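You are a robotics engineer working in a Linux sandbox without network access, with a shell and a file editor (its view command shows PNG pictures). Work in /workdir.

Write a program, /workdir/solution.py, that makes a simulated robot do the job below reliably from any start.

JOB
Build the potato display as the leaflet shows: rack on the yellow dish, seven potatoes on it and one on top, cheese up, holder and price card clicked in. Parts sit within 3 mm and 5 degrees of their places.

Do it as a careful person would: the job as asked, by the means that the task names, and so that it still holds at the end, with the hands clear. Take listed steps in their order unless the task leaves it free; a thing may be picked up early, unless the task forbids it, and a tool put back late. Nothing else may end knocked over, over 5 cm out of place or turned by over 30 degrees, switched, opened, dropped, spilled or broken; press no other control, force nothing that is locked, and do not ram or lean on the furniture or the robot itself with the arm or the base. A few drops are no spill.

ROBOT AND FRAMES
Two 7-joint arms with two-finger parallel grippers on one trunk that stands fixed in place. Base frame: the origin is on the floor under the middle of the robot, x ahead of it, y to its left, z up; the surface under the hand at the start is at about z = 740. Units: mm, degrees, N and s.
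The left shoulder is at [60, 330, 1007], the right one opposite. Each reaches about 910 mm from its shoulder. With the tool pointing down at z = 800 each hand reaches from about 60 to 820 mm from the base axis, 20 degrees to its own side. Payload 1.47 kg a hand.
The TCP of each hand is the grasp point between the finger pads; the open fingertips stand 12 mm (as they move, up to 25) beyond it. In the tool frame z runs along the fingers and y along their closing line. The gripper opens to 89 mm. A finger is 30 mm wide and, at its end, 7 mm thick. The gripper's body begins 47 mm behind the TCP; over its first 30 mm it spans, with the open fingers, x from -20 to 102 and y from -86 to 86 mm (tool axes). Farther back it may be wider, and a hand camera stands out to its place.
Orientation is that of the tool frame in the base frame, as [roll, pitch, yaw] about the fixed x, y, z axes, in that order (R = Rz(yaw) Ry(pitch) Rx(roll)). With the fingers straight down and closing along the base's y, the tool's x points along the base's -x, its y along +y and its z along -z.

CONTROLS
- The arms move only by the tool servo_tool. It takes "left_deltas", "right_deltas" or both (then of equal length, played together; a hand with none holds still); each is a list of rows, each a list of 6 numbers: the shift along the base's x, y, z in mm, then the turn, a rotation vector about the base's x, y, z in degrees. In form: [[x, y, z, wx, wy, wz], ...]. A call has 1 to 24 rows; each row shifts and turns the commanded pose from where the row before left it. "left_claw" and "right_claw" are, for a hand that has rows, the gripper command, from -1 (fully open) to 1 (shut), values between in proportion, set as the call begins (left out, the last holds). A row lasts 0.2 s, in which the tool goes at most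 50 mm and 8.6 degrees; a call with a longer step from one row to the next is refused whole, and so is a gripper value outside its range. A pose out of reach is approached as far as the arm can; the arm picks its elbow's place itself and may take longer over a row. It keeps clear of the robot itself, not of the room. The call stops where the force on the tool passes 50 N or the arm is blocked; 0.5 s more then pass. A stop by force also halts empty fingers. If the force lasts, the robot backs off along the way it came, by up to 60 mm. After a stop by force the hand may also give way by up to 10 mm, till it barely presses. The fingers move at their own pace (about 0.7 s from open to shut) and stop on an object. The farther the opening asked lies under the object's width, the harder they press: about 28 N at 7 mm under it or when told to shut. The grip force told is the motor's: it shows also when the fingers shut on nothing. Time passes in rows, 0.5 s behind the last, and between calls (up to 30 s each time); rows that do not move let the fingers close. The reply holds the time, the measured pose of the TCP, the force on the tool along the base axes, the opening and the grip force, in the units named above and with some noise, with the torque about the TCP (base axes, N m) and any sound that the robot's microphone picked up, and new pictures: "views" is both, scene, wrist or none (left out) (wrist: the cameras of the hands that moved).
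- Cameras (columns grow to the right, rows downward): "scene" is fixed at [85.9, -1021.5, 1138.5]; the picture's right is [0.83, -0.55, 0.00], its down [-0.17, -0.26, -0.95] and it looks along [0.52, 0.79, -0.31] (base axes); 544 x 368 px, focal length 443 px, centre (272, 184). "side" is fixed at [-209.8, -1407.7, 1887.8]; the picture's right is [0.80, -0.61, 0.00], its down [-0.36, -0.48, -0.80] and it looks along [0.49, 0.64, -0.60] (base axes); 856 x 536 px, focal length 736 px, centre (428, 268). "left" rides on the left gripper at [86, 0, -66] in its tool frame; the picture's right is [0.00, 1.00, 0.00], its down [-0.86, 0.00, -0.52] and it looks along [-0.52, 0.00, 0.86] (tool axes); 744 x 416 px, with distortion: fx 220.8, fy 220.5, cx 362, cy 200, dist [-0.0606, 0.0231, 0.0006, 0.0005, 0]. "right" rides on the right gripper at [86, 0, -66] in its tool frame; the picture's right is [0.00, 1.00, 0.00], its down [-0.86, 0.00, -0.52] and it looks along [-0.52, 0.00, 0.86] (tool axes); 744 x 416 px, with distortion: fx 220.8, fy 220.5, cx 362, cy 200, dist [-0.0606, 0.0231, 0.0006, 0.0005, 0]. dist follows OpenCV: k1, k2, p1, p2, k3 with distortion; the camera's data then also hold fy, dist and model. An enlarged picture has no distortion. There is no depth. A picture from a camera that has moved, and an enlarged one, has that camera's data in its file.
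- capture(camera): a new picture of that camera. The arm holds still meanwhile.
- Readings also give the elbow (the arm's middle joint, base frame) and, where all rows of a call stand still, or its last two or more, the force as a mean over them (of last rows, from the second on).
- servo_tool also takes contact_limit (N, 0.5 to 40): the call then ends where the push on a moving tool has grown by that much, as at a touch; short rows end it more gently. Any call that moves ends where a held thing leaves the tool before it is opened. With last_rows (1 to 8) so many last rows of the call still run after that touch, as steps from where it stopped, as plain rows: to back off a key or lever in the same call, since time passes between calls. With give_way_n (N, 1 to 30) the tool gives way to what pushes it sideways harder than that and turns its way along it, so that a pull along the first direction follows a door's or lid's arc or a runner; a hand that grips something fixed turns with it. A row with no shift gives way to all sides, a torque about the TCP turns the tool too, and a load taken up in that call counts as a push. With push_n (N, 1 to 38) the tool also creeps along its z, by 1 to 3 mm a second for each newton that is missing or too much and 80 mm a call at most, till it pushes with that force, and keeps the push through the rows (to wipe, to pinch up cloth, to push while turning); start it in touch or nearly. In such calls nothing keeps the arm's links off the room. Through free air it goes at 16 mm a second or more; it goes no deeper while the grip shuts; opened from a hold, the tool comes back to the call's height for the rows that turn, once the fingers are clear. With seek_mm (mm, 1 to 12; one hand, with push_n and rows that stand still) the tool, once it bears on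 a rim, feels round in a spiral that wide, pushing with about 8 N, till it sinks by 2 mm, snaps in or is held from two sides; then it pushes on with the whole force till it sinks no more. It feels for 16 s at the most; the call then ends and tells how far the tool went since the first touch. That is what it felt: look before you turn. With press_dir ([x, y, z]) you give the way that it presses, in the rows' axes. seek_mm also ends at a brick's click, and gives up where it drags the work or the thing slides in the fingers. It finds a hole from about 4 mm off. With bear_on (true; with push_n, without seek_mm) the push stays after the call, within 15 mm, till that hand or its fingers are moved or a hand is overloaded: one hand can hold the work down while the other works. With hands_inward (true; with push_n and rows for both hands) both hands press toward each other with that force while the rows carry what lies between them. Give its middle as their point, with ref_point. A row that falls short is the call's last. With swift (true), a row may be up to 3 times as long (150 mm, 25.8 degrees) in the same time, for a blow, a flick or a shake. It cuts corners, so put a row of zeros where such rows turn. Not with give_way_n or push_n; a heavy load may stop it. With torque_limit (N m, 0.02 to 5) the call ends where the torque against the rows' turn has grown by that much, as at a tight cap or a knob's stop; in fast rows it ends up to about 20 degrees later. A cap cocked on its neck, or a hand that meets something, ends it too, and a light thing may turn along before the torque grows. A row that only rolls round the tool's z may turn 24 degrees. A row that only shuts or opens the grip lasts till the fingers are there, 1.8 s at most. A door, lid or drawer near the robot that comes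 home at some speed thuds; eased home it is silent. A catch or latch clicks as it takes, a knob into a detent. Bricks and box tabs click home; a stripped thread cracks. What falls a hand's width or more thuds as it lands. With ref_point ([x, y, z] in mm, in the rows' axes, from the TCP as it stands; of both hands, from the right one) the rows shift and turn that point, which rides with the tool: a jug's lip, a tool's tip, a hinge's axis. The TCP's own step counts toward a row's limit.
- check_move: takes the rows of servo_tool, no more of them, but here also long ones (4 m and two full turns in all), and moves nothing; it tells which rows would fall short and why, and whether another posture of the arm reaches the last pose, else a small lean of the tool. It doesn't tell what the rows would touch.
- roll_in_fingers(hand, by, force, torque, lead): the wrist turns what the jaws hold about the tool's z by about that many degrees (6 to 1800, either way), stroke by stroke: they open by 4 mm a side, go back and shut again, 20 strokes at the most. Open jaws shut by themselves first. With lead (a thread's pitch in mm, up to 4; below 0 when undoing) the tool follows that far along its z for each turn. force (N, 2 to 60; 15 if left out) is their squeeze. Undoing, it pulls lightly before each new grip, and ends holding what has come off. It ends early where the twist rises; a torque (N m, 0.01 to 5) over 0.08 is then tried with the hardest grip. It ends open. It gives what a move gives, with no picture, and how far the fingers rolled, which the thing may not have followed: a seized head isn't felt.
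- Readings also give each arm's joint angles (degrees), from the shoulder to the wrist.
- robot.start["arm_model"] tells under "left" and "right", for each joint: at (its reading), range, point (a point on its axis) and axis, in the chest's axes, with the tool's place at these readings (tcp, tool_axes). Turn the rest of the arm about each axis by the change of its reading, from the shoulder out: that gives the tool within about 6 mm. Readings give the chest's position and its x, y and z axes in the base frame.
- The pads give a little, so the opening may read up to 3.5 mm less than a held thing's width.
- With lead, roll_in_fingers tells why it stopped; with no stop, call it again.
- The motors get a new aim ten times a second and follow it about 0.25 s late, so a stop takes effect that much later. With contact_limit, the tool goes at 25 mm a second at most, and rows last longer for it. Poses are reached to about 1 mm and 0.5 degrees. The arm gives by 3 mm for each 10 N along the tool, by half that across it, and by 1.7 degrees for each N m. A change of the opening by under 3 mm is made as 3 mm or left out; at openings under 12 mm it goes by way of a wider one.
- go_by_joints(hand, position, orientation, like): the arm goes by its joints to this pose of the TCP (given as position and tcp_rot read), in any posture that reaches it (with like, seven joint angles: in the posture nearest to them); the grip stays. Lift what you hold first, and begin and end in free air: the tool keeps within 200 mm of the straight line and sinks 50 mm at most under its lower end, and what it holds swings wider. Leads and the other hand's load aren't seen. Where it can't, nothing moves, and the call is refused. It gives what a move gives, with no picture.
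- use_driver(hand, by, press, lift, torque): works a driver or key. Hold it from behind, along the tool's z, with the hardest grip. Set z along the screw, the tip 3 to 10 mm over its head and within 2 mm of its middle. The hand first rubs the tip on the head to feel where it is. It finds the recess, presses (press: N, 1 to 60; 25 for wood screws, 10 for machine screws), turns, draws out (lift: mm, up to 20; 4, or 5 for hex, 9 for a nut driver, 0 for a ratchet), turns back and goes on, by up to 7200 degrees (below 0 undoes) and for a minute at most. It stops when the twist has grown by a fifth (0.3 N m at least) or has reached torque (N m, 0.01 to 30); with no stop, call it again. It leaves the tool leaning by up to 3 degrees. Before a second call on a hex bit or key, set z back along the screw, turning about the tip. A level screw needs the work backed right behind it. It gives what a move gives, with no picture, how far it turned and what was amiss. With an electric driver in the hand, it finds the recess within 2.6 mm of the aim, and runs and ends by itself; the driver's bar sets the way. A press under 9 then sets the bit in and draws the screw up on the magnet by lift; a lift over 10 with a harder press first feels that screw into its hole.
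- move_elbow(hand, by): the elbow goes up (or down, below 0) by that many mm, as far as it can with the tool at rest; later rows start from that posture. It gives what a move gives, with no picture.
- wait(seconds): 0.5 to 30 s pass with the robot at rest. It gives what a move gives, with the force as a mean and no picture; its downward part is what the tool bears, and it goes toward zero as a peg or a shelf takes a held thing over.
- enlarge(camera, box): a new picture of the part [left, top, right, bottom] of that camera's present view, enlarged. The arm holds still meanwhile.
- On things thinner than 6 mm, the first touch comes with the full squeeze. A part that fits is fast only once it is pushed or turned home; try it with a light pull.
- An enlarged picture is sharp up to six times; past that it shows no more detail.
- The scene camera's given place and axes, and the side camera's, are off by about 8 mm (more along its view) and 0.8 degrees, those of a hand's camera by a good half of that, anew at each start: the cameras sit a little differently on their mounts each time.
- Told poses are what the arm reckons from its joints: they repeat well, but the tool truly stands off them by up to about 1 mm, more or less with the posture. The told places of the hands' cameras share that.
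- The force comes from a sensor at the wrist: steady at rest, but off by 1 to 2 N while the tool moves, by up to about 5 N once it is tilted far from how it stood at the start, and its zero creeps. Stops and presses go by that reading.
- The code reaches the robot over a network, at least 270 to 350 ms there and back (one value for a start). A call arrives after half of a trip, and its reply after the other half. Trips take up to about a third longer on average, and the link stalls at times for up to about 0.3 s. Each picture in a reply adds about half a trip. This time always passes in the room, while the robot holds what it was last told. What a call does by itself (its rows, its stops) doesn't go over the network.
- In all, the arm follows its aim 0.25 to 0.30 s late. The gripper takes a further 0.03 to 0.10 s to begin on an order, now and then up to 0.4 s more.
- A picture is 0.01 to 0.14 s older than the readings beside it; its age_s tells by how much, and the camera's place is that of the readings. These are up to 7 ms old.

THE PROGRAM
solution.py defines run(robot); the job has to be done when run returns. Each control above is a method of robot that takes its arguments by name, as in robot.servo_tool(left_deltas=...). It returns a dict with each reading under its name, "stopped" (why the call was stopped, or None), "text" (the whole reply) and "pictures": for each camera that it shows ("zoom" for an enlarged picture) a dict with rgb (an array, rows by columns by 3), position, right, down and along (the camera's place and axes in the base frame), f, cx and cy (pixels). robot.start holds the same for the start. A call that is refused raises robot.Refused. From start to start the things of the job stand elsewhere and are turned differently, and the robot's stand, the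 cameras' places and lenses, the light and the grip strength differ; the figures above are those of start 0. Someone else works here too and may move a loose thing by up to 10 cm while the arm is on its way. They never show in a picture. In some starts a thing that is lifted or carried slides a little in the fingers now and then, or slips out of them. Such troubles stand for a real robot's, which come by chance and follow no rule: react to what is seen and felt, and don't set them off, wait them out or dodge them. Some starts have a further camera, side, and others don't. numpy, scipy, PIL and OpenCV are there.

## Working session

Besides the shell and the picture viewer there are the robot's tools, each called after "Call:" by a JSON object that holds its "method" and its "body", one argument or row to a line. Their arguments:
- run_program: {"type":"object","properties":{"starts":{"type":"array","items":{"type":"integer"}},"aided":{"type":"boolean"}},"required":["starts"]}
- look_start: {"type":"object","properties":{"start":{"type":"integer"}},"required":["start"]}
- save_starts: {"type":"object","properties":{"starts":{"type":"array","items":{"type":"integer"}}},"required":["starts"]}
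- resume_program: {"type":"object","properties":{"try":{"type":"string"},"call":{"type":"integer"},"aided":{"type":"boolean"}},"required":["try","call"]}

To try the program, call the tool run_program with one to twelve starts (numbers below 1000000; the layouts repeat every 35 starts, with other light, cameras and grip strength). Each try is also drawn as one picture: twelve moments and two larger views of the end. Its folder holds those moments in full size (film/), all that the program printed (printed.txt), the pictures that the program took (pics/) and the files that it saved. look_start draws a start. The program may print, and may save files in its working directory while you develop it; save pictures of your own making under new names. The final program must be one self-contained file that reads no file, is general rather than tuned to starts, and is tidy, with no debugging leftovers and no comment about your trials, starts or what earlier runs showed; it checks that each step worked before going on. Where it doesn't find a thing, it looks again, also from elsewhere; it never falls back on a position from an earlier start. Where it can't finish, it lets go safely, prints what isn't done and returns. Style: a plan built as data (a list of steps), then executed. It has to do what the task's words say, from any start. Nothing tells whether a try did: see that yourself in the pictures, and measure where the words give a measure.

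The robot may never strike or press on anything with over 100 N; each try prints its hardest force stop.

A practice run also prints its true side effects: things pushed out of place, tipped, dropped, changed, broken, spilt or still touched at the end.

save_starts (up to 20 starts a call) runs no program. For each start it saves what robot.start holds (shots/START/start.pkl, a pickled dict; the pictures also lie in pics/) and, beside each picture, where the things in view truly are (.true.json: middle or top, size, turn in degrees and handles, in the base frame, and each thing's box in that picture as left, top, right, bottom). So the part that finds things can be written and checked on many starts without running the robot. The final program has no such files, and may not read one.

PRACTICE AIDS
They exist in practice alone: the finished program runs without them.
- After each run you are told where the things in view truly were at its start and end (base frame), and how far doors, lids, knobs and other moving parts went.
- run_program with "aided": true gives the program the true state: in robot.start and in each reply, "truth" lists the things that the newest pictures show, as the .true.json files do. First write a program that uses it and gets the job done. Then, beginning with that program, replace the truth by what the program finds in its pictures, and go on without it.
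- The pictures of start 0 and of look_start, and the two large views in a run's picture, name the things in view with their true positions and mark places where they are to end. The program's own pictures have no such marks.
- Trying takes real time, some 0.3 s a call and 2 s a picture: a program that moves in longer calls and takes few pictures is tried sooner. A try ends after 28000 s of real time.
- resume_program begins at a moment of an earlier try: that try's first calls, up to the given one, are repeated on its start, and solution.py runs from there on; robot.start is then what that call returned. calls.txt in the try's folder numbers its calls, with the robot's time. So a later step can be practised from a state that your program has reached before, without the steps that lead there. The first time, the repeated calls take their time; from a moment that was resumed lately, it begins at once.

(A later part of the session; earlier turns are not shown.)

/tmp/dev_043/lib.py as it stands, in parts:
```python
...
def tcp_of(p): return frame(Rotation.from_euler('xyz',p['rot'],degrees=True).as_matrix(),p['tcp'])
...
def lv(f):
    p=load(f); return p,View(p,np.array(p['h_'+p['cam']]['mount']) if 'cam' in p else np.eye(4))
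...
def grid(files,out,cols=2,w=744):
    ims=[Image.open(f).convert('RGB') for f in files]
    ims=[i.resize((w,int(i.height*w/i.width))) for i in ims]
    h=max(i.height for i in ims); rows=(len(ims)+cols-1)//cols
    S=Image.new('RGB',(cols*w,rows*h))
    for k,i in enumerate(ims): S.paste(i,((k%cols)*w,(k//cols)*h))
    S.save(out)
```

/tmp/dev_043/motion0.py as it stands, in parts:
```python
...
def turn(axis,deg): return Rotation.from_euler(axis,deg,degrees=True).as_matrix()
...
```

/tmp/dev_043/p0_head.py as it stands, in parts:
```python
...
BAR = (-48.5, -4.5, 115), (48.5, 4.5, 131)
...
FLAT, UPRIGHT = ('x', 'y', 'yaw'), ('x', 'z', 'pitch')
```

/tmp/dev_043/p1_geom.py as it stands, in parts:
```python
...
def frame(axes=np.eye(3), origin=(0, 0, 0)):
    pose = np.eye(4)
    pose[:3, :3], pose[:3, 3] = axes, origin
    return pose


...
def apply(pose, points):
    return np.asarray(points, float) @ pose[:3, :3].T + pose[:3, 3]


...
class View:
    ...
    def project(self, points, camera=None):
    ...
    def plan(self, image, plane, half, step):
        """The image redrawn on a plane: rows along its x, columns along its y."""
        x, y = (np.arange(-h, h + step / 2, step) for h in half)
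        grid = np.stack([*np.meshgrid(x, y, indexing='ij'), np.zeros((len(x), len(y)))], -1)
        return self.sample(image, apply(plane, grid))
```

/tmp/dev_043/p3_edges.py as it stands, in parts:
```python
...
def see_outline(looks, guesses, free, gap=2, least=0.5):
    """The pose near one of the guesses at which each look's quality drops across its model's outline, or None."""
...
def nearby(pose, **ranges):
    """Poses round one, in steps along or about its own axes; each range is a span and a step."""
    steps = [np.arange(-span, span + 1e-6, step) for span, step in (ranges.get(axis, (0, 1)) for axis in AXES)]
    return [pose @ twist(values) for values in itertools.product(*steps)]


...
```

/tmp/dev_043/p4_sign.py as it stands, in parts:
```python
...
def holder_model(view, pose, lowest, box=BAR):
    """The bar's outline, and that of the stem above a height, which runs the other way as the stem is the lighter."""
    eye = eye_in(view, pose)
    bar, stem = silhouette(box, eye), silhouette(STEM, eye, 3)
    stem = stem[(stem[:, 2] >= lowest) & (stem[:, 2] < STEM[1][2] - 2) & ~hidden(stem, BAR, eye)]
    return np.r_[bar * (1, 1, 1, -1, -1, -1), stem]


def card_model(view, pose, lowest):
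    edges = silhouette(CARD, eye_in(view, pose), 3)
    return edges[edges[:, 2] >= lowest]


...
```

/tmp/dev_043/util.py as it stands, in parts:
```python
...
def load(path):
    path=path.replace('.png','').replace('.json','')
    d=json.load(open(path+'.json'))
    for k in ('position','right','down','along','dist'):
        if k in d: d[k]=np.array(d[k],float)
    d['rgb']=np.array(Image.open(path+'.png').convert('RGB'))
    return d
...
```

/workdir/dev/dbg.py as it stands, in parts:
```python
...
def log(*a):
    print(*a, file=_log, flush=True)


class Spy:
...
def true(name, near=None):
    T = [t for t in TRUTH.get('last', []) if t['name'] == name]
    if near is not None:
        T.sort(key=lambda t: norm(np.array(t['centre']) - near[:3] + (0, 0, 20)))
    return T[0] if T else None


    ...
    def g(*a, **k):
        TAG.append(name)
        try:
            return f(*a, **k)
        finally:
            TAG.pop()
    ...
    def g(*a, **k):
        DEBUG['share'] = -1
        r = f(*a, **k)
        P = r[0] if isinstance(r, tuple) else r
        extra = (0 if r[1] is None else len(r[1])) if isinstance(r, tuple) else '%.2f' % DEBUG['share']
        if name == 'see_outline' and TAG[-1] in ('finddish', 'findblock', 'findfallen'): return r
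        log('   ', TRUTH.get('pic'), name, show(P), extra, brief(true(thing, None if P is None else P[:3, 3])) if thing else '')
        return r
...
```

```bash
cd /workdir/runs/044_start186; ls | grep png | sed -n '135,175p' | tr '\n' ' '; echo; awk '$1>782 && $1<860' trace.txt | cut -c1-190
```

```text
135_finddish_rz.png 136_findblock_rz.png 137_takeholder_rw.png 138_lineupholder_rw.png 139_lineupholder_rz.png 140_lineupholder_rw.png 141_finddish_rz.png 142_holdersits_rz.png 143_findblock_rz.png 144_takecard_rw.png 145_lineupcard_lz.png 146_lineupcard_lz.png 147_lineupcard_lz.png 148_lineupcard_lz.png 149_lineupcard_lz.png 150_findblock_rz.png 151_takecard_rw.png 152_lineupcard_lz.png 153_lineupcard_lz.png 154_lineupcard_lz.png 155_lineupcard_lz.png 156_lineupcard_lz.png 157_lineupcard_lz.png 158_findblock_rz.png 159_takecard_rw.png 160_lineupcard_lz.png 161_lineupcard_lz.png 162_lineupcard_lz.png 163_lineupcard_lz.png 164_lineupcard_lz.png 165_lineupcard_lz.png 166_lineupcard_lz.png 167_findblock_rz.png 168_findfallen_rw.png 169_findfallen_rw.png 170_findfallen_rz.png 171_findfallen_rz.png 172_findfallen_rw.png 173_findfallen_rw.png 174_findfallen_rz.png 175_takecard_rw.png 
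783 1228 findblock r 8 [571.0, -416.4, 1027.9] [180.0, -29.9, -0.2] F [0.1, -0.4, -0.1] w 88.4 [0, -12, -10, 130, 6, 32, -15] None
784 1229 findblock r 1 [571.0, -415.9, 1027.8] [180.0, -29.9, -0.2] F [0.1, -0.2, 0.0] w 88.4 [0, -12, -10, 130, 6, 32, -15] None
786 1233 takecard r 10 [716.4, -504.2, 929.0] [180.0, -25.2, 74.8] F [0.4, -0.7, 0.1] w 24.4 [-18, 51, -11, 51, 33, 85, -105] None
787 1235 takecard r 4 [716.8, -503.5, 852.5] [180.0, -25.2, 74.7] F [0.4, -0.5, 0.6] w 24.4 [-18, 53, -10, 59, 34, 75, -109] None
788 1236 takecard r 1 [716.8, -503.7, 852.8] [179.9, -25.2, 74.7] F [0.4, -0.6, 0.4] w 24.4 [-18, 53, -10, 59, 34, 75, -109] None
790 1238 takecard r 1 [716.5, -503.3, 843.2] [179.9, -25.2, 74.8] F [0.7, -0.5, 0.6] w 24.4 [-18, 54, -10, 60, 34, 74, -110] None
791 1239 takecard r 1 [716.7, -504.0, 843.0] [179.9, -25.2, 74.7] F [0.6, -0.6, 0.4] w 24.4 [-18, 54, -10, 60, 34, 74, -110] None
792 1240 takecard r 1 [715.4, -503.8, 843.9] [-179.8, -24.8, 74.6] F [0.4, -0.7, 0.4] w 24.4 [-17, 54, -10, 60, 34, 74, -110] None
793 1241 takecard r 1 [715.5, -503.7, 843.7] [-179.8, -24.8, 74.6] F [0.5, -0.7, 0.3] w 24.4 [-17, 54, -10, 60, 34, 74, -110] None
794 1242 takecard r 1 [715.5, -503.7, 843.7] [179.9, -25.2, 74.7] F [0.4, -0.5, 0.3] w 24.4 [-18, 53, -10, 60, 34, 74, -110] None
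795 1243 takecard r 1 [715.5, -503.8, 843.8] [179.9, -25.2, 74.7] F [0.4, -0.8, 0.3] w 24.4 [-18, 53, -10, 60, 34, 74, -110] None
796 1245 takecard r 5 [715.8, -503.9, 818.8] [-179.8, -24.8, 75.1] F [0.3, -0.6, 0.3] w 24.4 [-16, 56, -12, 60, 36, 73, -112] None
797 1247 takecard r 2 [715.7, -503.7, 818.4] [-179.8, -24.8, 75.1] F [0.5, -0.6, 0.4] w 1.9 [-16, 56, -12, 60, 36, 73, -112] None
798 1249 takecard r 6 [715.9, -504.1, 864.6] [-179.8, -24.7, 75.1] F [0.3, -0.6, 0.1] w 1.9 [-17, 53, -12, 57, 34, 77, -109] None
799 1251 setcard r 3 [714.9, -503.7, 935.2] [-179.7, -24.8, 75.1] F [0.4, -0.7, 0.1] w 1.9 [-18, 51, -11, 49, 33, 86, -105] None
800 1254 setcard r 10 [669.7, -236.5, 1035.3] [-179.6, -24.3, 95.8] F [0.5, -0.9, -0.3] w 1.9 [3, 31, -6, 66, 27, 87, -100] None
801 1256 setcard r 7 [686.7, -103.6, 1035.4] [-179.8, -24.6, 95.9] F [0.6, -0.5, -0.1] w 1.9 [12, 40, -2, 53, 26, 86, -87] None
802 1257 lineupcard r 1 [686.6, -103.9, 1035.4] [-179.8, -24.6, 95.9] F [0.5, -0.7, 0.2] w 1.9 [12, 40, -2, 53, 26, 86, -87] None
803 1264 lineupcard l 24 [507.8, 40.0, 1056.1] [-179.8, 11.3, -167.3] F [-0.2, 0.4, 0.4] w 88.8 [51, 4, -15, 100, -8, 69, -129] None
804 1265 lineupcard l 4 [526.1, -20.3, 1052.2] [-179.9, 15.1, 164.8] F [0.2, 0.6, 0.5] w 88.8 [49, 10, -11, 96, -4, 61, -155] None
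805 1266 lineupcard l 1 [526.0, -19.8, 1052.1] [-179.8, 15.1, 164.9] F [0.0, 0.6, 0.7] w 88.8 [49, 9, -11, 96, -4, 61, -155] None
807 1268 lineupcard r 1 [686.8, -103.9, 1034.0] [-179.8, -24.7, 95.9] F [0.5, -0.6, 0.0] w 1.9 [12, 40, -2, 53, 26, 85, -87] None
808 1269 lineupcard r 1 [686.8, -104.0, 1034.1] [-179.8, -24.6, 95.9] F [0.5, -0.5, 0.3] w 1.9 [12, 40, -2, 53, 26, 85, -87] None
809 1270 lineupcard r 1 [687.8, -103.1, 1034.4] [-179.8, -24.6, 95.9] F [0.6, -0.6, 0.3] w 1.9 [12, 40, -2, 53, 26, 86, -87] None
810 1272 lineupcard r 1 [688.6, -104.1, 1034.2] [-179.8, -24.6, 95.9] F [0.4, -0.4, 0.0] w 1.9 [12, 40, -2, 52, 26, 86, -87] None
811 1273 lineupcard r 1 [687.5, -103.0, 1033.6] [-179.8, -24.6, 95.4] F [0.6, -0.4, 0.3] w 1.9 [12, 40, -2, 54, 26, 85, -86] None
812 1274 lineupcard r 1 [687.6, -103.1, 1033.8] [-179.8, -24.6, 95.4] F [0.6, -0.4, 0.1] w 1.9 [12, 40, -2, 54, 26, 85, -86] None
813 1275 lineupcard r 1 [687.6, -103.1, 1033.8] [-179.8, -24.6, 95.4] F [0.6, -0.5, 0.1] w 1.9 [12, 40, -2, 54, 26, 85, -86] None
814 1276 lineupcard l 1 [526.0, -19.8, 1052.1] [-179.8, 15.1, 164.9] F [0.0, 0.9, 0.7] w 88.8 [49, 9, -11, 96, -4, 61, -155] None
816 1278 lineupcard r 2 [688.2, -103.4, 1045.3] [-179.6, -25.1, 95.8] F [0.6, -0.5, 0.1] w 1.9 [12, 41, -2, 49, 26, 88, -86] None
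817 1279 lineupcard r 1 [688.0, -103.4, 1045.2] [-179.6, -25.0, 95.8] F [0.6, -0.6, 0.1] w 1.9 [12, 41, -2, 49, 26, 88, -86] None
818 1280 lineupcard r 1 [688.2, -103.9, 1045.7] [-179.9, -24.6, 95.4] F [0.6, -0.6, -0.1] w 1.9 [12, 41, -2, 50, 26, 87, -86] None
819 1282 lineupcard r 1 [688.3, -103.9, 1045.9] [-179.9, -24.7, 95.4] F [0.4, -0.6, 0.2] w 1.9 [12, 41, -2, 50, 26, 87, -86] None
820 1283 lineupcard r 1 [688.1, -104.3, 1045.9] [-179.9, -24.7, 95.9] F [0.5, -0.7, 0.1] w 1.9 [12, 41, -2, 50, 26, 88, -86] None
821 1284 lineupcard r 1 [687.9, -104.0, 1045.8] [-179.9, -24.7, 95.9] F [0.6, -0.5, 0.1] w 1.9 [12, 41, -2, 50, 26, 88, -86] None
822 1289 clickin r 22 [687.5, -103.7, 1012.7] [-179.9, -24.6, 95.9] F [0.5, -0.8, 0.2] w 1.9 [12, 39, -2, 58, 26, 82, -88] None
823 1291 clickin r 6 [687.6, -103.9, 1038.0] [-179.9, -24.6, 95.9] F [0.5, -0.5, 0.1] w 1.9 [12, 40, -1, 52, 25, 86, -86] None
824 1292 lineupcard r 1 [687.6, -103.9, 1038.1] [-179.9, -24.6, 95.9] F [0.5, -0.5, 0.0] w 1.9 [12, 40, -1, 52, 25, 86, -86] None
825 1294 lineupcard l 1 [526.0, -19.8, 1052.1] [-179.8, 15.1, 164.9] F [0.0, 0.6, 0.7] w 88.8 [49, 9, -11, 96, -4, 61, -155] None
827 1296 lineupcard r 2 [687.5, -104.0, 1048.4] [-179.9, -24.6, 95.9] F [0.5, -0.7, 0.1] w 1.9 [12, 41, -1, 49, 25, 88, -86] None
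828 1297 lineupcard r 1 [687.4, -104.0, 1048.4] [-179.9, -24.6, 95.9] F [0.3, -0.6, 0.0] w 1.9 [12, 41, -1, 49, 25, 88, -86] None
829 1298 lineupcard r 1 [688.1, -104.6, 1050.4] [-179.9, -24.6, 95.9] F [0.5, -0.6, -0.1] w 1.9 [12, 41, -1, 48, 25, 89, -85] None
830 1299 lineupcard r 1 [688.2, -104.5, 1050.6] [-179.9, -24.7, 95.9] F [0.5, -0.6, 0.0] w 1.9 [12, 41, -1, 48, 25, 88, -85] None
831 1300 lineupcard r 1 [687.7, -103.8, 1049.1] [-179.4, -24.3, 95.2] F [0.6, -0.5, 0.2] w 1.9 [12, 42, -1, 48, 25, 89, -85] None
832 1301 lineupcard r 1 [687.6, -103.6, 1049.6] [-179.5, -24.3, 95.2] F [0.6, -0.5, 0.0] w 1.9 [12, 42, -1, 48, 25, 89, -85] None
833 1306 clickin r 22 [687.7, -103.6, 1018.9] [-179.7, -24.8, 95.5] F [0.7, -0.7, 0.2] w 1.9 [14, 39, -4, 56, 28, 83, -88] None
834 1309 clickin r 6 [688.1, -104.1, 1044.6] [-179.7, -24.8, 95.4] F [0.5, -0.7, 0.2] w 1.9 [13, 41, -4, 50, 27, 88, -86] None
835 1310 lineupcard r 1 [688.0, -104.0, 1044.9] [-179.7, -24.8, 95.5] F [0.4, -0.8, 0.1] w 1.9 [13, 41, -4, 50, 27, 88, -86] None
836 1311 lineupcard l 1 [526.0, -19.9, 1052.1] [-179.8, 15.1, 164.9] F [0.0, 0.6, 0.7] w 88.8 [49, 9, -11, 96, -4, 61, -155] None
838 1313 lineupcard r 2 [688.3, -104.3, 1057.6] [-179.4, -25.2, 95.3] F [0.5, -0.8, 0.2] w 1.9 [12, 43, -3, 45, 27, 91, -85] None
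839 1314 lineupcard r 1 [688.2, -104.1, 1057.7] [-179.5, -25.1, 95.4] F [0.5, -0.6, 0.2] w 1.9 [12, 43, -3, 45, 27, 91, -85] None
840 1316 lineupcard r 1 [688.1, -103.9, 1057.7] [-179.8, -24.7, 95.5] F [0.5, -0.6, 0.2] w 1.9 [12, 42, -3, 46, 27, 90, -85] None
841 1317 lineupcard r 1 [688.2, -104.0, 1057.7] [-179.8, -24.7, 95.5] F [0.4, -0.6, 0.2] w 1.9 [12, 42, -3, 46, 27, 90, -85] None
842 1318 lineupcard r 1 [687.8, -103.1, 1056.3] [-179.8, -25.1, 95.9] F [0.2, -0.3, 0.1] w 1.9 [12, 42, -3, 46, 27, 90, -86] None
843 1319 lineupcard r 1 [688.1, -103.8, 1056.2] [-179.8, -25.1, 95.8] F [0.4, -0.8, 0.0] w 1.9 [12, 42, -3, 46, 27, 90, -86] None
844 1324 clickin r 21 [687.3, -104.2, 1024.8] [-179.8, -25.1, 95.8] F [0.4, -0.8, 0.1] w 1.9 [13, 40, -3, 56, 27, 84, -88] None
845 1326 clickin r 6 [687.7, -104.7, 1050.1] [-179.8, -25.1, 95.8] F [0.5, -0.5, -0.2] w 1.9 [12, 41, -3, 48, 27, 89, -86] None
846 1327 lineupcard r 1 [687.7, -104.7, 1050.6] [-179.8, -25.1, 95.8] F [0.4, -0.6, -0.1] w 1.9 [12, 41, -3, 48, 27, 89, -86] None
847 1328 lineupcard l 1 [526.0, -19.8, 1052.1] [-179.8, 15.1, 164.9] F [0.0, 0.7, 0.8] w 88.8 [49, 9, -11, 96, -4, 61, -155] None
849 1330 lineupcard r 2 [687.7, -104.5, 1062.1] [-179.8, -25.1, 95.8] F [0.5, -0.8, -0.2] w 1.9 [12, 42, -2, 44, 27, 91, -85] None
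850 1332 lineupcard r 1 [687.6, -104.4, 1062.3] [-179.8, -25.1, 95.8] F [0.5, -0.8, -0.1] w 1.9 [12, 42, -2, 44, 27, 91, -85] None
851 1333 lineupcard r 1 [687.5, -104.4, 1062.2] [-179.8, -25.1, 95.3] F [0.3, -0.7, -0.1] w 1.9 [12, 42, -3, 45, 27, 91, -85] None
852 1334 lineupcard r 1 [687.6, -104.5, 1062.2] [-179.8, -25.1, 95.3] F [0.5, -0.6, -0.1] w 1.9 [12, 42, -3, 45, 27, 91, -85] None
853 1335 lineupcard r 1 [689.3, -104.8, 1062.9] [-179.8, -25.1, 95.8] F [0.4, -0.7, 0.1] w 1.9 [12, 43, -2, 43, 27, 92, -85] None
854 1336 lineupcard r 1 [689.2, -104.8, 1063.2] [-179.8, -25.1, 95.8] F [0.4, -0.7, 0.0] w 1.9 [12, 43, -2, 43, 27, 92, -85] None
855 1342 clickin r 22 [688.9, -104.8, 1030.3] [-179.8, -25.1, 95.8] F [0.4, -0.7, 0.2] w 1.9 [12, 40, -2, 54, 27, 85, -88] None
856 1344 clickin r 6 [689.1, -104.5, 1055.6] [-179.8, -25.1, 95.8] F [0.5, -0.6, 0.2] w 1.9 [12, 42, -2, 46, 26, 90, -85] None
857 1345 recover l 1 [526.0, -19.9, 1052.1] [-179.8, 15.1, 164.9] F [0.1, 0.8, 0.7] w 88.8 [49, 9, -11, 96, -4, 61, -155] None
858 1346 recover l 1 [526.0, -19.8, 1052.1] [-179.8, 15.1, 164.9] F [0.0, 0.7, 0.7] w 88.8 [49, 9, -11, 96, -4, 61, -155] None
859 1347 recover l 1 [526.0, -19.8, 1052.1] [-179.8, 15.1, 164.9] F [0.0, 0.7, 0.8] w 88.8 [49, 9, -11, 96, -4, 61, -155] None
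```

```bash
cd /workdir/dev; cat > /tmp/a.py <<'E'
from lib import *
grid([f'../runs/044_start186/{n}_lineupcard_lz.png' for n in (145,146,147,149)],'/tmp/g.png',2,600)
E
./py /tmp/a.py
```

```text
(no output)
```

View /tmp/g.png

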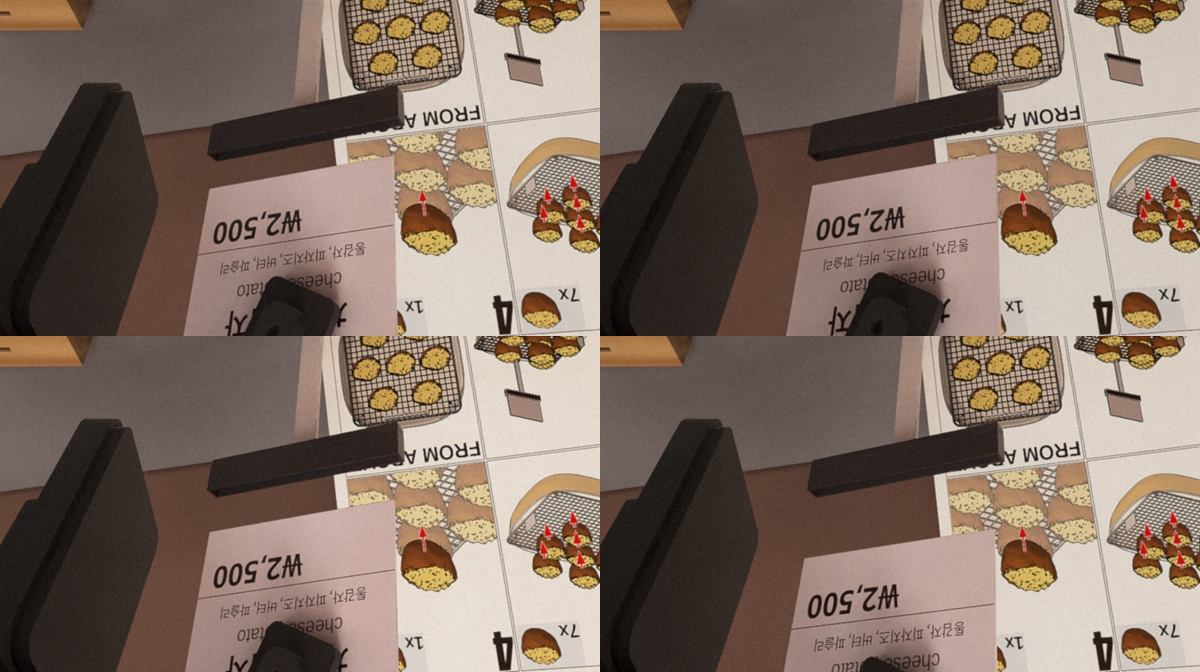

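```bash
cd /workdir/dev; cat > /tmp/a.py <<'E'
from lib import *
import copy
def likeness(view, card):
    face = view.plan(view.rgb, card @ frame(turn('x', 90), (0, 0, 30)), (32, 12), 2)
    colour = np.nanmedian(face.reshape(-1, 3), 0)
    return lambda rgb: -60 * norm(np.log((rgb + 20) / (colour + 20)), axis=-1)
def blank(view, pose, box):
    corners = view.project(apply(pose, list(itertools.product(*np.transpose(box)))))
    cv2.fillConvexPoly(view.rgb, cv2.convexHull(corners.astype(np.int32)), (np.nan,) * 3)
S={}
_fo=fit_outline
import lib
def fo(*a):
    r=_fo(*a); S['s']=r[1]; return r
lib.fit_outline=fo
def six(M): return np.r_[M[:3, 3], Rotation.from_matrix(M[:3, :3]).as_rotvec(degrees=True)][[0,2,4]]
fs=sorted(glob.glob('../runs/04[34]_*/*lineupcard_lz.json')+glob.glob('../runs/02[2-6]_*/*lineupcard_lz.json'))
print(len(fs))
rows=[]
for f in fs:
    p,v=lv(f[:-5])
    if 'job' not in p or p['h_right']['load'] is None: continue
    H=np.array(p['job']['holder']); T=tcp_of(p['h_right']); L=np.array(p['h_right']['load']); E=T@L
    bar=see_outline([(v,holder_model(v,H,95,BAR),lightness)],nearby(H,x=(6,1.5),z=(6,1.5)),UPRIGHT,least=0.4)
    if bar is None: print(f,'no bar'); continue
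    G=[q@L for q in nearby(T,x=(8,2),z=(8,2),pitch=(12,1.5))]
    e=card_model(v,E,0); e=e[e[:,2]<55]
    a=see_outline([(v,e,lightness)],G,UPRIGHT); sa=S['s']
    q=likeness(v,E); blank(v,bar,BAR)
    b=see_outline([(v,e,q)],G,UPRIGHT); sb=S['s']
    da=six(inv(E)@H@inv(bar)@a) if a is not None else np.full(3,np.nan); db=six(inv(E)@H@inv(bar)@b) if b is not None else np.full(3,np.nan)
    rows.append((sa,sb,*(da-db)))
    if not np.abs(da-db).max()<0.3 or sb<0.75: print(f[8:40],'%.2f %.2f'%(sa,sb),da,db)
R=np.array(rows); print(len(R),np.nanpercentile(R,[5,50,95],axis=0))
E
time ./py /tmp/a.py 2>&1 | tail -50
```

```text
78
044_start186/146_lineupcard_lz.j 0.82 0.93 [  0.08 -11.79   0.05] [ 0.09 -0.17  0.27]
044_start186/147_lineupcard_lz.j 0.76 0.93 [-0.51 -4.41  0.11] [-0.24 12.03  0.11]
044_start186/148_lineupcard_lz.j 0.67 0.43 [ 0.35 -6.87 -0.36] [nan nan nan]
044_start186/149_lineupcard_lz.j 0.66 0.37 [-0.02 -5.58 -0.13] [nan nan nan]
044_start186/152_lineupcard_lz.j 0.84 0.81 [  0.75 -15.02  -0.2 ] [ 0.7  -1.52  0.41]
044_start186/153_lineupcard_lz.j 0.81 0.97 [ 0.2  -4.98  0.35] [ 0.15 13.65  1.23]
044_start186/154_lineupcard_lz.j 0.76 0.46 [ 0.24 -5.27  0.16] [nan nan nan]
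044_start186/155_lineupcard_lz.j 0.61 0.43 [ -0.31 -12.23   0.49] [nan nan nan]
044_start186/156_lineupcard_lz.j 0.69 0.45 [-3.17 -4.94  0.48] [nan nan nan]
044_start186/157_lineupcard_lz.j 0.57 0.29 [  1.   -12.1   -0.08] [nan nan nan]
044_start186/160_lineupcard_lz.j 0.84 0.85 [  0.86 -14.37  -0.05] [ 0.77 -1.33  0.34]
044_start186/161_lineupcard_lz.j 0.69 0.45 [ -0.06 -11.6    0.35] [nan nan nan]
044_start186/162_lineupcard_lz.j 0.61 0.40 [ -0.3  -11.91   0.32] [nan nan nan]
044_start186/163_lineupcard_lz.j 0.55 0.28 [ -0.46 -11.6    0.43] [nan nan nan]
044_start186/164_lineupcard_lz.j 0.58 0.41 [ 0.42 -5.6  -0.39] [nan nan nan]
044_start186/165_lineupcard_lz.j 0.54 0.33 [ 1.39 -7.63  0.16] [nan nan nan]
044_start186/166_lineupcard_lz.j 0.52 0.33 [  0.7  -10.63  -0.22] [nan nan nan]
044_start186/176_lineupcard_lz.j 0.81 0.75 [-2.89 -3.17 -2.93] [-2.84 -3.4  -3.01]
044_start186/177_lineupcard_lz.j 0.76 0.88 [ 0.1  -0.53 -0.5 ] [ 0.01 -0.52 -0.19]
044_start186/178_lineupcard_lz.j 0.78 0.84 [  0.02 -11.98  -0.15] [ 0.01 -0.07  0.19]
044_start186/179_lineupcard_lz.j 0.72 0.96 [-2.06 -7.75 -0.08] [-1.87 12.03 -0.23]
044_start186/180_lineupcard_lz.j 0.57 0.49 [-10.42 -11.31   0.06] [nan nan nan]
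044_start186/181_lineupcard_lz.j 0.51 0.28 [ -8.16 -12.88  -0.1 ] [nan nan nan]
044_start186/182_lineupcard_lz.j 0.55 0.44 [-10.5  -11.59   0.12] [nan nan nan]
044_start186/183_lineupcard_lz.j 0.52 0.46 [-8.17 -5.44 -0.15] [nan nan nan]
044_start186/184_lineupcard_lz.j 0.54 0.43 [ -9.38 -13.53  -0.15] [nan nan nan]
78 [[  0.54   0.33  -0.15 -13.5   -0.34]
 [  0.94   0.99   0.02   0.09   0.03]
 [  1.     1.     0.09   0.17   0.19]]
real	0m12.136s
user	0m11.507s
sys	0m0.787s
```

```bash
cd /workdir/runs/044_start186; awk '/ACT price card clicked in #1069/{f=1} f' log.txt | grep -v 'lineupcard_lz\|in hand' | cut -c1-230 | head -70; cat printed.txt
```

```text
ACT price card clicked in #1069 1678s R [-44, 51, 43, 51, -7, 87, -88] [265, -479, 1163]
    167_findblock_rz see_block (729.3 -447.5 768.0 yaw -105.0 tilt 0.0) 0.84 T(729 -448 754 yaw -105 tilt 0)
    167_findblock_rz see_outline None 0.54 
    167_findblock_rz see_outline (716.7 -490.1 761.2 yaw -105.0 tilt 16.3) 1.00 
    170_findfallen_rz see_lying_card None -1.00 T(715 -501 792 yaw -105 tilt 16)
    171_findfallen_rz see_lying_card None -1.00 T(715 -501 792 yaw -105 tilt 16)
    174_findfallen_rz see_lying_card None 0.18 T(715 -501 792 yaw -105 tilt 16)
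    175_takecard_rw see_outline (729.3 -447.6 768.0 yaw -104.8 tilt 0.0) 0.67 
    ! #1193 lineupcard 1864s r [690.6, -155.5, 1102.1] [0.7, -0.7, 0.1] 1.9 [-6, 59, 72, 20, -34, 106, -71] right hand out of reach, approached as far as the arm can: row 2 (row 2: the arm is stretched; short by 9.0 mm and 0.0 deg
    ! #1196 lineupcard 1867s r [690.4, -157.0, 1103.1] [0.6, -0.5, 0.0] 1.9 [-9, 58, 71, 24, -31, 104, -71] right hand out of reach, approached as far as the arm can: row 1 (row 1: the arm is stretched; short by 8.0 mm and 0.0 deg
    ! #1199 lineupcard 1871s r [690.3, -157.7, 1104.1] [0.7, -0.4, -0.1] 1.9 [-8, 58, 70, 23, -30, 105, -71] right hand out of reach, approached as far as the arm can: row 1 (row 1: the arm is stretched; short by 7.0 mm and 0.0 de
  TROUBLE #1201 ['x', 'setcard', 'clickin', 'lineupcard'] the right hand cannot get to where it should
    ! #1209 recover 1885s r [681.0, -579.7, 928.4] [0.9, -1.0, 0.3] 1.9 [-48, 77, 68, 24, -21, 101, -95] right hand out of reach, approached as far as the arm can: row 1 (row 1: the arm is stretched; short by 12.0 mm and 0.0 degre
    ! #1212 recover 1889s r [680.9, -579.6, 928.4] [1.1, -0.8, 0.4] 1.9 [-48, 77, 68, 23, -21, 101, -95] right hand out of reach, approached as far as the arm can: row 1 (row 1: the arm is stretched; short by 12.0 mm and 0.0 degre
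    ! #1215 recover 1892s r [680.8, -579.7, 927.3] [1.0, -1.1, 0.4] 1.9 [-48, 77, 68, 23, -20, 101, -96] right hand out of reach, approached as far as the arm can: row 1 (row 1: the arm is stretched; short by 12.0 mm and 0.0 degre
  TROUBLE #1217 ['x', 'recover'] the right hand cannot get to where it should
ACT price card clicked in #1217 1894s R [-48, 77, 68, 23, -20, 101, -96] [292, -511, 1054]
    ! #1220 setcard 1902s r [688.6, -169.2, 1110.6] [0.8, -0.5, 0.0] 1.9 [-8, 57, 62, 22, -23, 105, -73] right hand out of reach, approached as far as the arm can: row 8 (row 8: the arm is stretched; short by 11.0 mm and 0.0 degre
    ! #1223 setcard 1905s r [687.7, -168.4, 1111.1] [0.7, -0.6, 0.0] 1.9 [-8, 56, 63, 22, -23, 105, -73] right hand out of reach, approached as far as the arm can: row 1 (row 1: the arm is stretched; short by 9.0 mm and 0.0 degree
    ! #1226 setcard 1908s r [688.4, -167.8, 1111.0] [0.8, -0.7, 0.0] 1.9 [-8, 56, 63, 22, -23, 105, -73] right hand out of reach, approached as far as the arm can: row 1 (row 1: the arm is stretched; short by 9.0 mm and 0.0 degree
  TROUBLE #1228 ['x', 'setcard'] the right hand cannot get to where it should
    ! #1236 recover 1922s r [680.8, -579.0, 928.6] [0.8, -1.0, 0.3] 1.9 [-47, 73, 52, 25, -5, 99, -99] right hand out of reach, approached as far as the arm can: row 1 (row 1: the arm is stretched; short by 12.0 mm and 0.0 degrees
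    ! #1239 recover 1926s r [680.8, -579.4, 928.7] [1.1, -0.8, 0.4] 1.9 [-47, 73, 52, 25, -5, 99, -99] right hand out of reach, approached as far as the arm can: row 1 (row 1: the arm is stretched; short by 12.0 mm and 0.0 degrees
    ! #1242 recover 1929s r [681.5, -578.7, 927.3] [1.0, -0.9, 0.5] 1.9 [-46, 74, 52, 25, -5, 99, -99] right hand out of reach, approached as far as the arm can: row 1 (row 1: the arm is stretched; short by 12.0 mm and 0.0 degrees
  TROUBLE #1244 ['x', 'recover'] the right hand cannot get to where it should
ACT price card clicked in #1244 1932s R [-46, 74, 52, 25, -5, 99, -99] [289, -512, 1059]
    ! #1247 setcard 1939s r [687.0, -170.1, 1111.3] [0.6, -0.3, 0.0] 1.9 [-4, 56, 47, 18, -11, 107, -76] right hand out of reach, approached as far as the arm can: row 8 (row 8: the arm is stretched; short by 10.0 mm and 0.0 degre
    ! #1250 setcard 1942s r [687.0, -167.5, 1110.8] [0.8, -0.5, 0.0] 1.9 [-4, 56, 47, 19, -11, 106, -76] right hand out of reach, approached as far as the arm can: row 1 (row 1: the arm is stretched; short by 9.0 mm and 0.0 degree
    ! #1253 setcard 1945s r [687.9, -166.7, 1111.2] [0.8, -0.6, 0.1] 1.9 [-6, 54, 47, 22, -10, 105, -76] right hand out of reach, approached as far as the arm can: row 1 (row 1: the arm is stretched; short by 8.0 mm and 0.0 degree
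  TROUBLE #1255 ['x', 'setcard'] the right hand cannot get to where it should
    ! #1263 recover 1959s r [680.7, -578.3, 928.8] [1.5, -0.8, -0.4] 1.9 [-44, 71, 36, 26, 10, 99, -102] right hand out of reach, approached as far as the arm can: row 1 (row 1: the arm is stretched; short by 12.0 mm and 0.0 degre
    ! #1266 recover 1962s r [680.9, -578.8, 927.7] [1.1, -0.8, 0.2] 1.9 [-44, 72, 36, 24, 9, 100, -102] right hand out of reach, approached as far as the arm can: row 1 (row 1: the arm is stretched; short by 12.0 mm and 0.0 degree
    ! #1269 recover 1966s r [680.9, -579.0, 928.1] [0.9, -0.9, 0.4] 1.9 [-44, 72, 36, 24, 9, 100, -102] right hand out of reach, approached as far as the arm can: row 1 (row 1: the arm is stretched; short by 12.0 mm and 0.0 degree
  TROUBLE #1271 ['x', 'recover'] the right hand cannot get to where it should
    ! #1280 recover 1979s r [681.5, -579.0, 928.5] [1.3, -0.9, 0.6] 1.9 [-43, 71, 30, 24, 15, 100, -103] right hand out of reach, approached as far as the arm can: row 1 (row 1: the arm is stretched; short by 12.0 mm and 0.0 degre
    ! #1283 recover 1982s r [681.5, -578.9, 928.5] [1.2, -0.8, 0.3] 1.9 [-43, 71, 30, 24, 15, 100, -103] right hand out of reach, approached as far as the arm can: row 1 (row 1: the arm is stretched; short by 11.0 mm and 0.0 degre
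    ! #1286 recover 1986s r [681.5, -578.9, 928.4] [1.3, -0.9, 0.4] 1.9 [-43, 71, 30, 24, 15, 100, -103] right hand out of reach, approached as far as the arm can: row 1 (row 1: the arm is stretched; short by 12.0 mm and 0.0 degre
  TROUBLE #1288 ['x', 'recover'] the right hand cannot get to where it should
    185_findblock_rz see_block (728.9 -447.7 768.0 yaw -105.3 tilt 0.0) 0.93 T(728 -448 754 yaw -105 tilt 0)
ACT block back in its place #1294 2001s R [-36, -12, 24, 130, 19, 33, -25] [60, -303, 1303]
    ! #1295 returnblock 2004s r [676.3, -433.9, 989.9] [0.1, -0.2, -0.2] 88.4 [-30, 24, 27, 87, -14, 62, 14] heard: thud
    186_findblock_rz see_block (852.2 -433.1 768.0 yaw -63.2 tilt 0.0) 0.90 T(852 -433 754 yaw -63 tilt 0)
DONE block back in its place #1303 2022s
DONE dish back in its place #1303 2022s
ACT hands clear #1303 2022s R [-57, 22, 48, 98, -14, 38, -7] [171, -430, 1265]
    ! #1311 recover 2035s r [682.2, -578.9, 928.1] [0.7, -1.1, 0.4] 88.4 [-48, 75, 59, 25, -12, 99, -97] right hand out of reach, approached as far as the arm can: row 1 (row 1: the arm is stretched; short by 11.0 mm and 0.0 degre
    ! #1314 recover 2038s r [682.3, -578.4, 928.2] [1.1, -0.8, 0.4] 88.4 [-48, 75, 59, 25, -12, 99, -97] right hand out of reach, approached as far as the arm can: row 1 (row 1: the arm is stretched; short by 11.0 mm and 0.0 degre
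    ! #1317 recover 2042s r [682.0, -578.8, 928.2] [0.9, -0.7, 0.5] 88.4 [-47, 75, 59, 23, -11, 100, -97] right hand out of reach, approached as far as the arm can: row 1 (row 1: the arm is stretched; short by 11.0 mm and 0.0 degr
  TROUBLE #1319 ['x', 'clearhands', 'recover'] the right hand cannot get to where it should
    ! #1328 recover 2055s r [681.2, -579.5, 929.1] [1.0, -0.9, 0.4] 88.4 [-47, 75, 62, 24, -14, 100, -96] right hand out of reach, approached as far as the arm can: row 1 (row 1: the arm is stretched; short by 12.0 mm and 0.0 degr
    ! #1331 recover 2058s r [681.2, -579.4, 929.0] [1.1, -0.7, 0.4] 88.4 [-47, 75, 62, 24, -14, 100, -96] right hand out of reach, approached as far as the arm can: row 1 (row 1: the arm is stretched; short by 11.0 mm and 0.0 degr
    ! #1334 recover 2062s r [681.2, -579.4, 929.0] [1.0, -0.7, 0.4] 88.4 [-47, 75, 62, 24, -14, 100, -96] right hand out of reach, approached as far as the arm can: row 1 (row 1: the arm is stretched; short by 12.0 mm and 0.0 degr
  TROUBLE #1336 ['x', 'recover'] the right hand cannot get to where it should
ACT hands clear #1336 2064s R [-47, 75, 62, 24, -14, 100, -96] [290, -512, 1057]
    ! #1345 recover 2074s r [681.2, -579.3, 928.9] [1.2, -0.7, 0.3] 88.4 [-49, 76, 68, 25, -19, 100, -96] right hand out of reach, approached as far as the arm can: row 1 (row 1: the arm is stretched; short by 12.0 mm and 0.0 degr
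    ! #1348 recover 2078s r [681.4, -578.6, 927.7] [1.3, -0.7, 0.4] 88.4 [-49, 76, 68, 26, -19, 99, -95] right hand out of reach, approached as far as the arm can: row 1 (row 1: the arm is stretched; short by 12.0 mm and 0.0 degre
    ! #1351 recover 2082s r [681.4, -578.7, 927.7] [1.2, -0.6, 0.4] 88.4 [-49, 76, 68, 26, -19, 99, -95] right hand out of reach, approached as far as the arm can: row 1 (row 1: the arm is stretched; short by 12.0 mm and 0.0 degre
  TROUBLE #1353 ['x', 'clearhands', 'recover'] the right hand cannot get to where it should
    ! #1362 recover 2094s r [680.8, -579.3, 928.8] [1.1, -0.6, 0.4] 88.4 [-48, 76, 66, 24, -18, 100, -96] right hand out of reach, approached as far as the arm can: row 1 (row 1: the arm is stretched; short by 12.0 mm and 0.0 degr
    ! #1365 recover 2098s r [680.9, -579.4, 928.5] [1.3, -0.6, 0.4] 88.4 [-48, 76, 66, 24, -18, 100, -96] right hand out of reach, approached as far as the arm can: row 1 (row 1: the arm is stretched; short by 12.0 mm and 0.0 degr
    ! #1368 recover 2101s r [681.6, -579.3, 928.0] [1.3, -0.7, 0.4] 88.4 [-47, 77, 66, 23, -18, 101, -96] right hand out of reach, approached as far as the arm can: row 1 (row 1: the arm is stretched; short by 11.0 mm and 0.0 degr
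  TROUBLE #1370 ['x', 'recover'] the right hand cannot get to where it should
ACT hands clear #1370 2104s R [-47, 77, 66, 23, -18, 101, -96] [293, -509, 1054]
    ! #1379 recover 2114s r [681.1, -578.6, 928.5] [1.6, -0.3, 0.4] 88.4 [-48, 76, 65, 24, -16, 100, -96] right hand out of reach, approached as far as the arm can: row 1 (row 1: the arm is stretched; short by 12.0 mm and 0.0 degr
    ! #1382 recover 2118s r [680.9, -578.7, 928.8] [1.2, -0.8, 0.2] 88.4 [-48, 76, 65, 24, -16, 100, -96] right hand out of reach, approached as far as the arm can: row 1 (row 1: the arm is stretched; short by 12.0 mm and 0.0 degr
    ! #1385 recover 2121s r [681.1, -578.4, 927.8] [1.2, -0.9, 0.3] 88.4 [-47, 76, 64, 24, -17, 100, -96] right hand out of reach, approached as far as the arm can: row 1 (row 1: the arm is stretched; short by 12.0 mm and 0.0 degr
  TROUBLE #1387 ['x', 'clearhands', 'recover'] the right hand cannot get to where it should
    ! #1396 recover 2135s r [681.7, -580.6, 929.4] [1.2, -0.8, 0.3] 88.4 [-47, 76, 60, 23, -12, 100, -97] right hand out of reach, approached as far as the arm can: row 1 (row 1: the arm is stretched; short by 11.0 mm and 0.0 degr
    ! #1399 recover 2139s r [682.4, -579.8, 929.4] [1.2, -0.7, 0.3] 88.4 [-47, 76, 60, 23, -12, 100, -97] right hand out of reach, approached as far as the arm can: row 1 (row 1: the arm is stretched; short by 10.0 mm and 0.0 degr
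    ! #1402 recover 2142s r [682.4, -579.8, 929.4] [1.1, -0.8, 0.3] 88.4 [-47, 76, 60, 23, -12, 100, -97] right hand out of reach, approached as far as the arm can: row 1 (row 1: the arm is stretched; short by 10.0 mm and 0.0 degr
back left potato on the rack: the right hand was stopped
price card clicked in: the card does not click in
price card clicked in: the card does not click in
price card clicked in: the right hand cannot get to where it should
price card clicked in: the right hand cannot get to where it should
price card clicked in: the right hand cannot get to where it should
price card clicked in: the right hand cannot get to where it should
hands clear: the right hand cannot get to where it should
hands clear: the right hand cannot get to where it should
hands clear: the right hand cannot get to where it should
hands clear: the right hand cannot get to where it should
hands clear: the right hand cannot get to where it should
hands clear: the right hand cannot get to where it should
Not done: price card clicked in; hands clear
```

```bash
cd /workdir/dev; cat > /tmp/a.py <<'E'
from lib import *
import collections
D=collections.defaultdict(list)
for f in sorted(glob.glob('../shots/*/pics/*side*.true.json')+glob.glob('../shots/*/pics/*scene*.true.json')):
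    s=int(f.split('/')[2])
    if s%35>=20: continue
    T=json.load(open(f)); T=T if isinstance(T,list) else T.get('things',T)
    for t in T:
        if 'centre' in t: D[t['name']].append(t['centre'])
for k,v in D.items():
    v=np.array(v); d=norm(v[:,:2]-(60,-330),axis=1); print(k,len(v),v.min(0),v.max(0),'dist',d.min().round(),d.max().round())
E
./py /tmp/a.py; sed -n 1,200p p4_rack.py
```

```text
square yellow dish 40 [ 469. -293.  776.] [ 684. -114.  776.] dist 437.0 632.0
potato rack 40 [ 445. -632.  765.] [ 606. -437.  765.] dist 428.0 612.0
cheese potato 320 [422. -79. 764.] [724. 293. 764.] dist 469.0 848.0
card holder 40 [ 719. -497.  811.] [ 923. -303.  811.] dist 663.0 865.0
cheese potato price card 40 [ 722. -611.  781.] [ 918. -395.  781.] dist 688.0 873.0
dark baking tray 40 [530.  10. 746.] [625. 205. 746.] dist 596.0 769.0
uncapped kale pouch 92 [557. 300. 806.] [747. 450. 806.] dist 802.0 1007.0
uncapped carrot pouch 8 [557. 470. 806.] [607. 520. 806.] dist 942.0 1011.0


# ---------------------------------------------------------------- seeing the dish and the rack

def dish_model():
    angle = np.radians(np.arange(0, 360, 3.0))
    radius = DISH_HALF / (np.abs(np.cos(angle)) ** SQUARENESS + np.abs(np.sin(angle)) ** SQUARENESS) ** (1 / SQUARENESS)
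    return outline(loop(np.c_[radius * np.cos(angle), radius * np.sin(angle), 0 * angle]), 50)


def rack_model():
    """The middle of each piece of wire between two crossings, the frame's straight parts included."""
    wires, cells = (np.arange(20) - 9.5) * PITCH, (np.arange(19) - 9) * PITCH
    pieces = [(a, b) for a in wires for b in cells if abs(a) + abs(b) < 17.4 * PITCH]
    return np.array([(a, b, 0.8 * (abs(a) < 110), 0, 1, 0) for a, b in pieces]
                    + [(b, a, -0.8 * (abs(a) < 110), 1, 0, 0) for a, b in pieces])


DISH, RACK = dish_model(), rack_model()
RACK_REAR = RACK[(RACK[:, 1] > 75) & (np.abs(RACK[:, 0]) > 28)]


def beyond_rim(dish, points):
    """About how far outside the dish's rim each point lies."""
    local = np.abs(apply(inv(dish), points)[..., :2])
    return (local ** SQUARENESS).sum(-1) ** (1 / SQUARENESS) - DISH_HALF


def spot_dish(view):
    """Rough poses of large white things in a wide picture, likeliest first."""
    radius = np.hypot(*stencil_axes(200, 8))
    score = stand_out(table_map(view, whiteness(view.rgb), RIM_Z, 8), radius < 125, (radius > 160) & (radius < 200))
    return [level(*table_point(row, column, 8), RIM_Z, -90) for value, row, column in peaks(score, 3, 20) if value > 15]


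def see_dish(view, guess):
    """The pose of the dish's rim near a guess, its y axis pointing away from the robot, or None."""
    guesses = nearby(guess, x=(24, 8), y=(24, 8), yaw=(40, 10))
    pose = see_outline([(view, DISH, whiteness)], guesses, ('x', 'y', 'z', 'yaw'), gap=4, least=0.45)
    if pose is None or abs(pose[2, 3] - RIM_Z) > 6:
        return None
    return level(*pose[:3, 3], yaw_of(guess) + wrap(yaw_of(pose) - yaw_of(guess), 90))


def dish_still_at(view, dish):
    """Whether the stretch of rim that shows beside a rack held over it lies where it did."""
    eye = eye_in(view, dish)
    arc = DISH[(DISH[:, 0] * np.sign(eye[0]) > 127) & (DISH[:, 1] * np.sign(eye[1]) > -40), :3]
    inside, outside = (view.sample(whiteness(view.rgb), apply(dish, arc[:, None] * parts[:, None]))
                       for parts in (np.linspace(0.96, 0.995, 8), np.linspace(1.035, 1.1, 8)))
    return np.mean(inside.max(1) > 1.08 * outside.max(1)) > 0.6


def wiriness(view, point):
    """High on thin grey things; NaN on and beside black and coloured things."""
    scale = view.scale(point)
    image = cv2.GaussianBlur(view.rgb, (0, 0), max(0.6, 0.45 * scale))
    ground = cv2.medianBlur(np.clip(image, 0, 255).astype(np.uint8), max(5, int(7 * scale) | 1)).astype(np.float32)
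    detail = cv2.GaussianBlur(norm(image - ground, axis=-1), (0, 0), max(0.5, 0.5 * scale))
    plain = (ground.max(-1) > 45) & (ground.min(-1) > 0.55 * ground.max(-1))
    plain = cv2.erode(plain.astype(np.uint8), np.ones((5, 5)))
    return np.where(plain, np.tanh(detail / (6 + 0.06 * ground.mean(-1))), np.nan)


def spot_rack(view, height):
    """Rough poses of wiry squares at a height, likeliest first; at the table's height white things don't count."""
    wires = table_map(view, np.nan_to_num(wiriness(view, (*TABLE_MIDDLE, height))), height, 2)
    grey = cv2.GaussianBlur(table_map(view, view.rgb.mean(-1), height, 2), (5, 5), 2)
    white = (grey > 1.25 * np.nanmedian(grey)) & (height < RIM_Z)
    wires = cv2.GaussianBlur(wires * ~white, (3, 3), 2)[::3, ::3]
    scores = []
    for yaw in range(0, 90, 6):
        side = np.abs(stencil_axes(204, 6, yaw)).max(0)
        scores.append(np.nan_to_num(stand_out(wires, side < 118, (side > 126) & (side < 146)), nan=-1))
    return [level(*table_point(row, column, 6), height, 6 * np.argmax(scores, 0)[row, column])
            for value, row, column in peaks(np.max(scores, 0), 3, 25) if value > 0.05]


def grid_contrast(view, wires, poses, model):
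    """For each pose and piece of wire, how much more wiry the picture is on it than beside it."""
    gaps = model[:, :3] + PITCH / 2 * model[:, [4, 3, 5]] * np.sign(model[:, :3])
    on, off = (view.sample(wires, np.array([apply(pose, points) for pose in poses])) for points in (model[:, :3], gaps))
    return on - off


def see_rack(view, guesses, free=AXES, count_cells=True, model=RACK):
    """The pose of the rack near one of the guesses, or None."""
    wires = wiriness(view, guesses[0][:3, 3])
    pose = guesses[np.nansum(grid_contrast(view, wires, guesses, model[::3]), 1).argmax()]
    visible = model[np.isfinite(view.sample(wires, apply(pose, model[None, :, :3]))[0])]
    if len(visible) < 30:
        return None
    pose = fit_outline([(view, visible, wire_response)], pose, (4, 3), free)[0]
    if count_cells:
        poses = [pose @ level(x * PITCH, y * PITCH, 0) for x in (0, -1, 1) for y in (0, -1, 1)]
        contrast = grid_contrast(view, wires, poses, RACK)
        usual = np.nansum(contrast[0]) / max(1, np.isfinite(contrast[0]).sum())
        pose = poses[np.nansum(contrast - 0.5 * usual, 1).argmax()]
    pose, share = fit_outline([(view, visible, wire_response)], pose, (3, 2), free)
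    return pose if share > 0.4 else None


def rack_way_round(view, pose):
    """Of the rack's four quarter turns the one that has the socket and the sharp corner where they are seen."""
    wires = np.nan_to_num(wiriness(view, pose[:3, 3]))
    grey = cv2.GaussianBlur(view.rgb.mean(-1), (0, 0), 0.7)
    corner = np.r_[line((-117.5, -117.5, 0), (-117.5, -112, 0), 5), line((-117.5, -117.5, 0), (-112, -117.5, 0), 5)]
    mouth = SOCKET + line((-4, 0, -2), (4, 0, -2), 5)
    lips = np.r_[mouth + (0, 4.3, 2), mouth + (0, -4.3, 2)]
    darkest, lightest = cv2.erode(grey, np.ones((3, 3))), cv2.dilate(grey, np.ones((3, 3)))
    turns = [pose @ level(0, 0, 0, yaw) for yaw in (0, 90, 180, 270)]

    def mean(image, points):
        values = view.sample(image, np.array([apply(turned, points) for turned in turns]))
        return np.nan_to_num(values, nan=float(np.median(image))).mean(1)

    score = mean(wires, corner) + 1.5 * (1 - mean(darkest, mouth) / mean(lightest, lips))
    return turns[score.argmax()] if score.max() - np.sort(score)[-2] > 0.25 else None


def see_lying_rack(view, guess):
    pose = see_rack(view, nearby(guess, x=(18, 2), y=(18, 2), yaw=(6, 1.5)), free=FLAT)
    return None if pose is None else rack_way_round(view, pose)
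```

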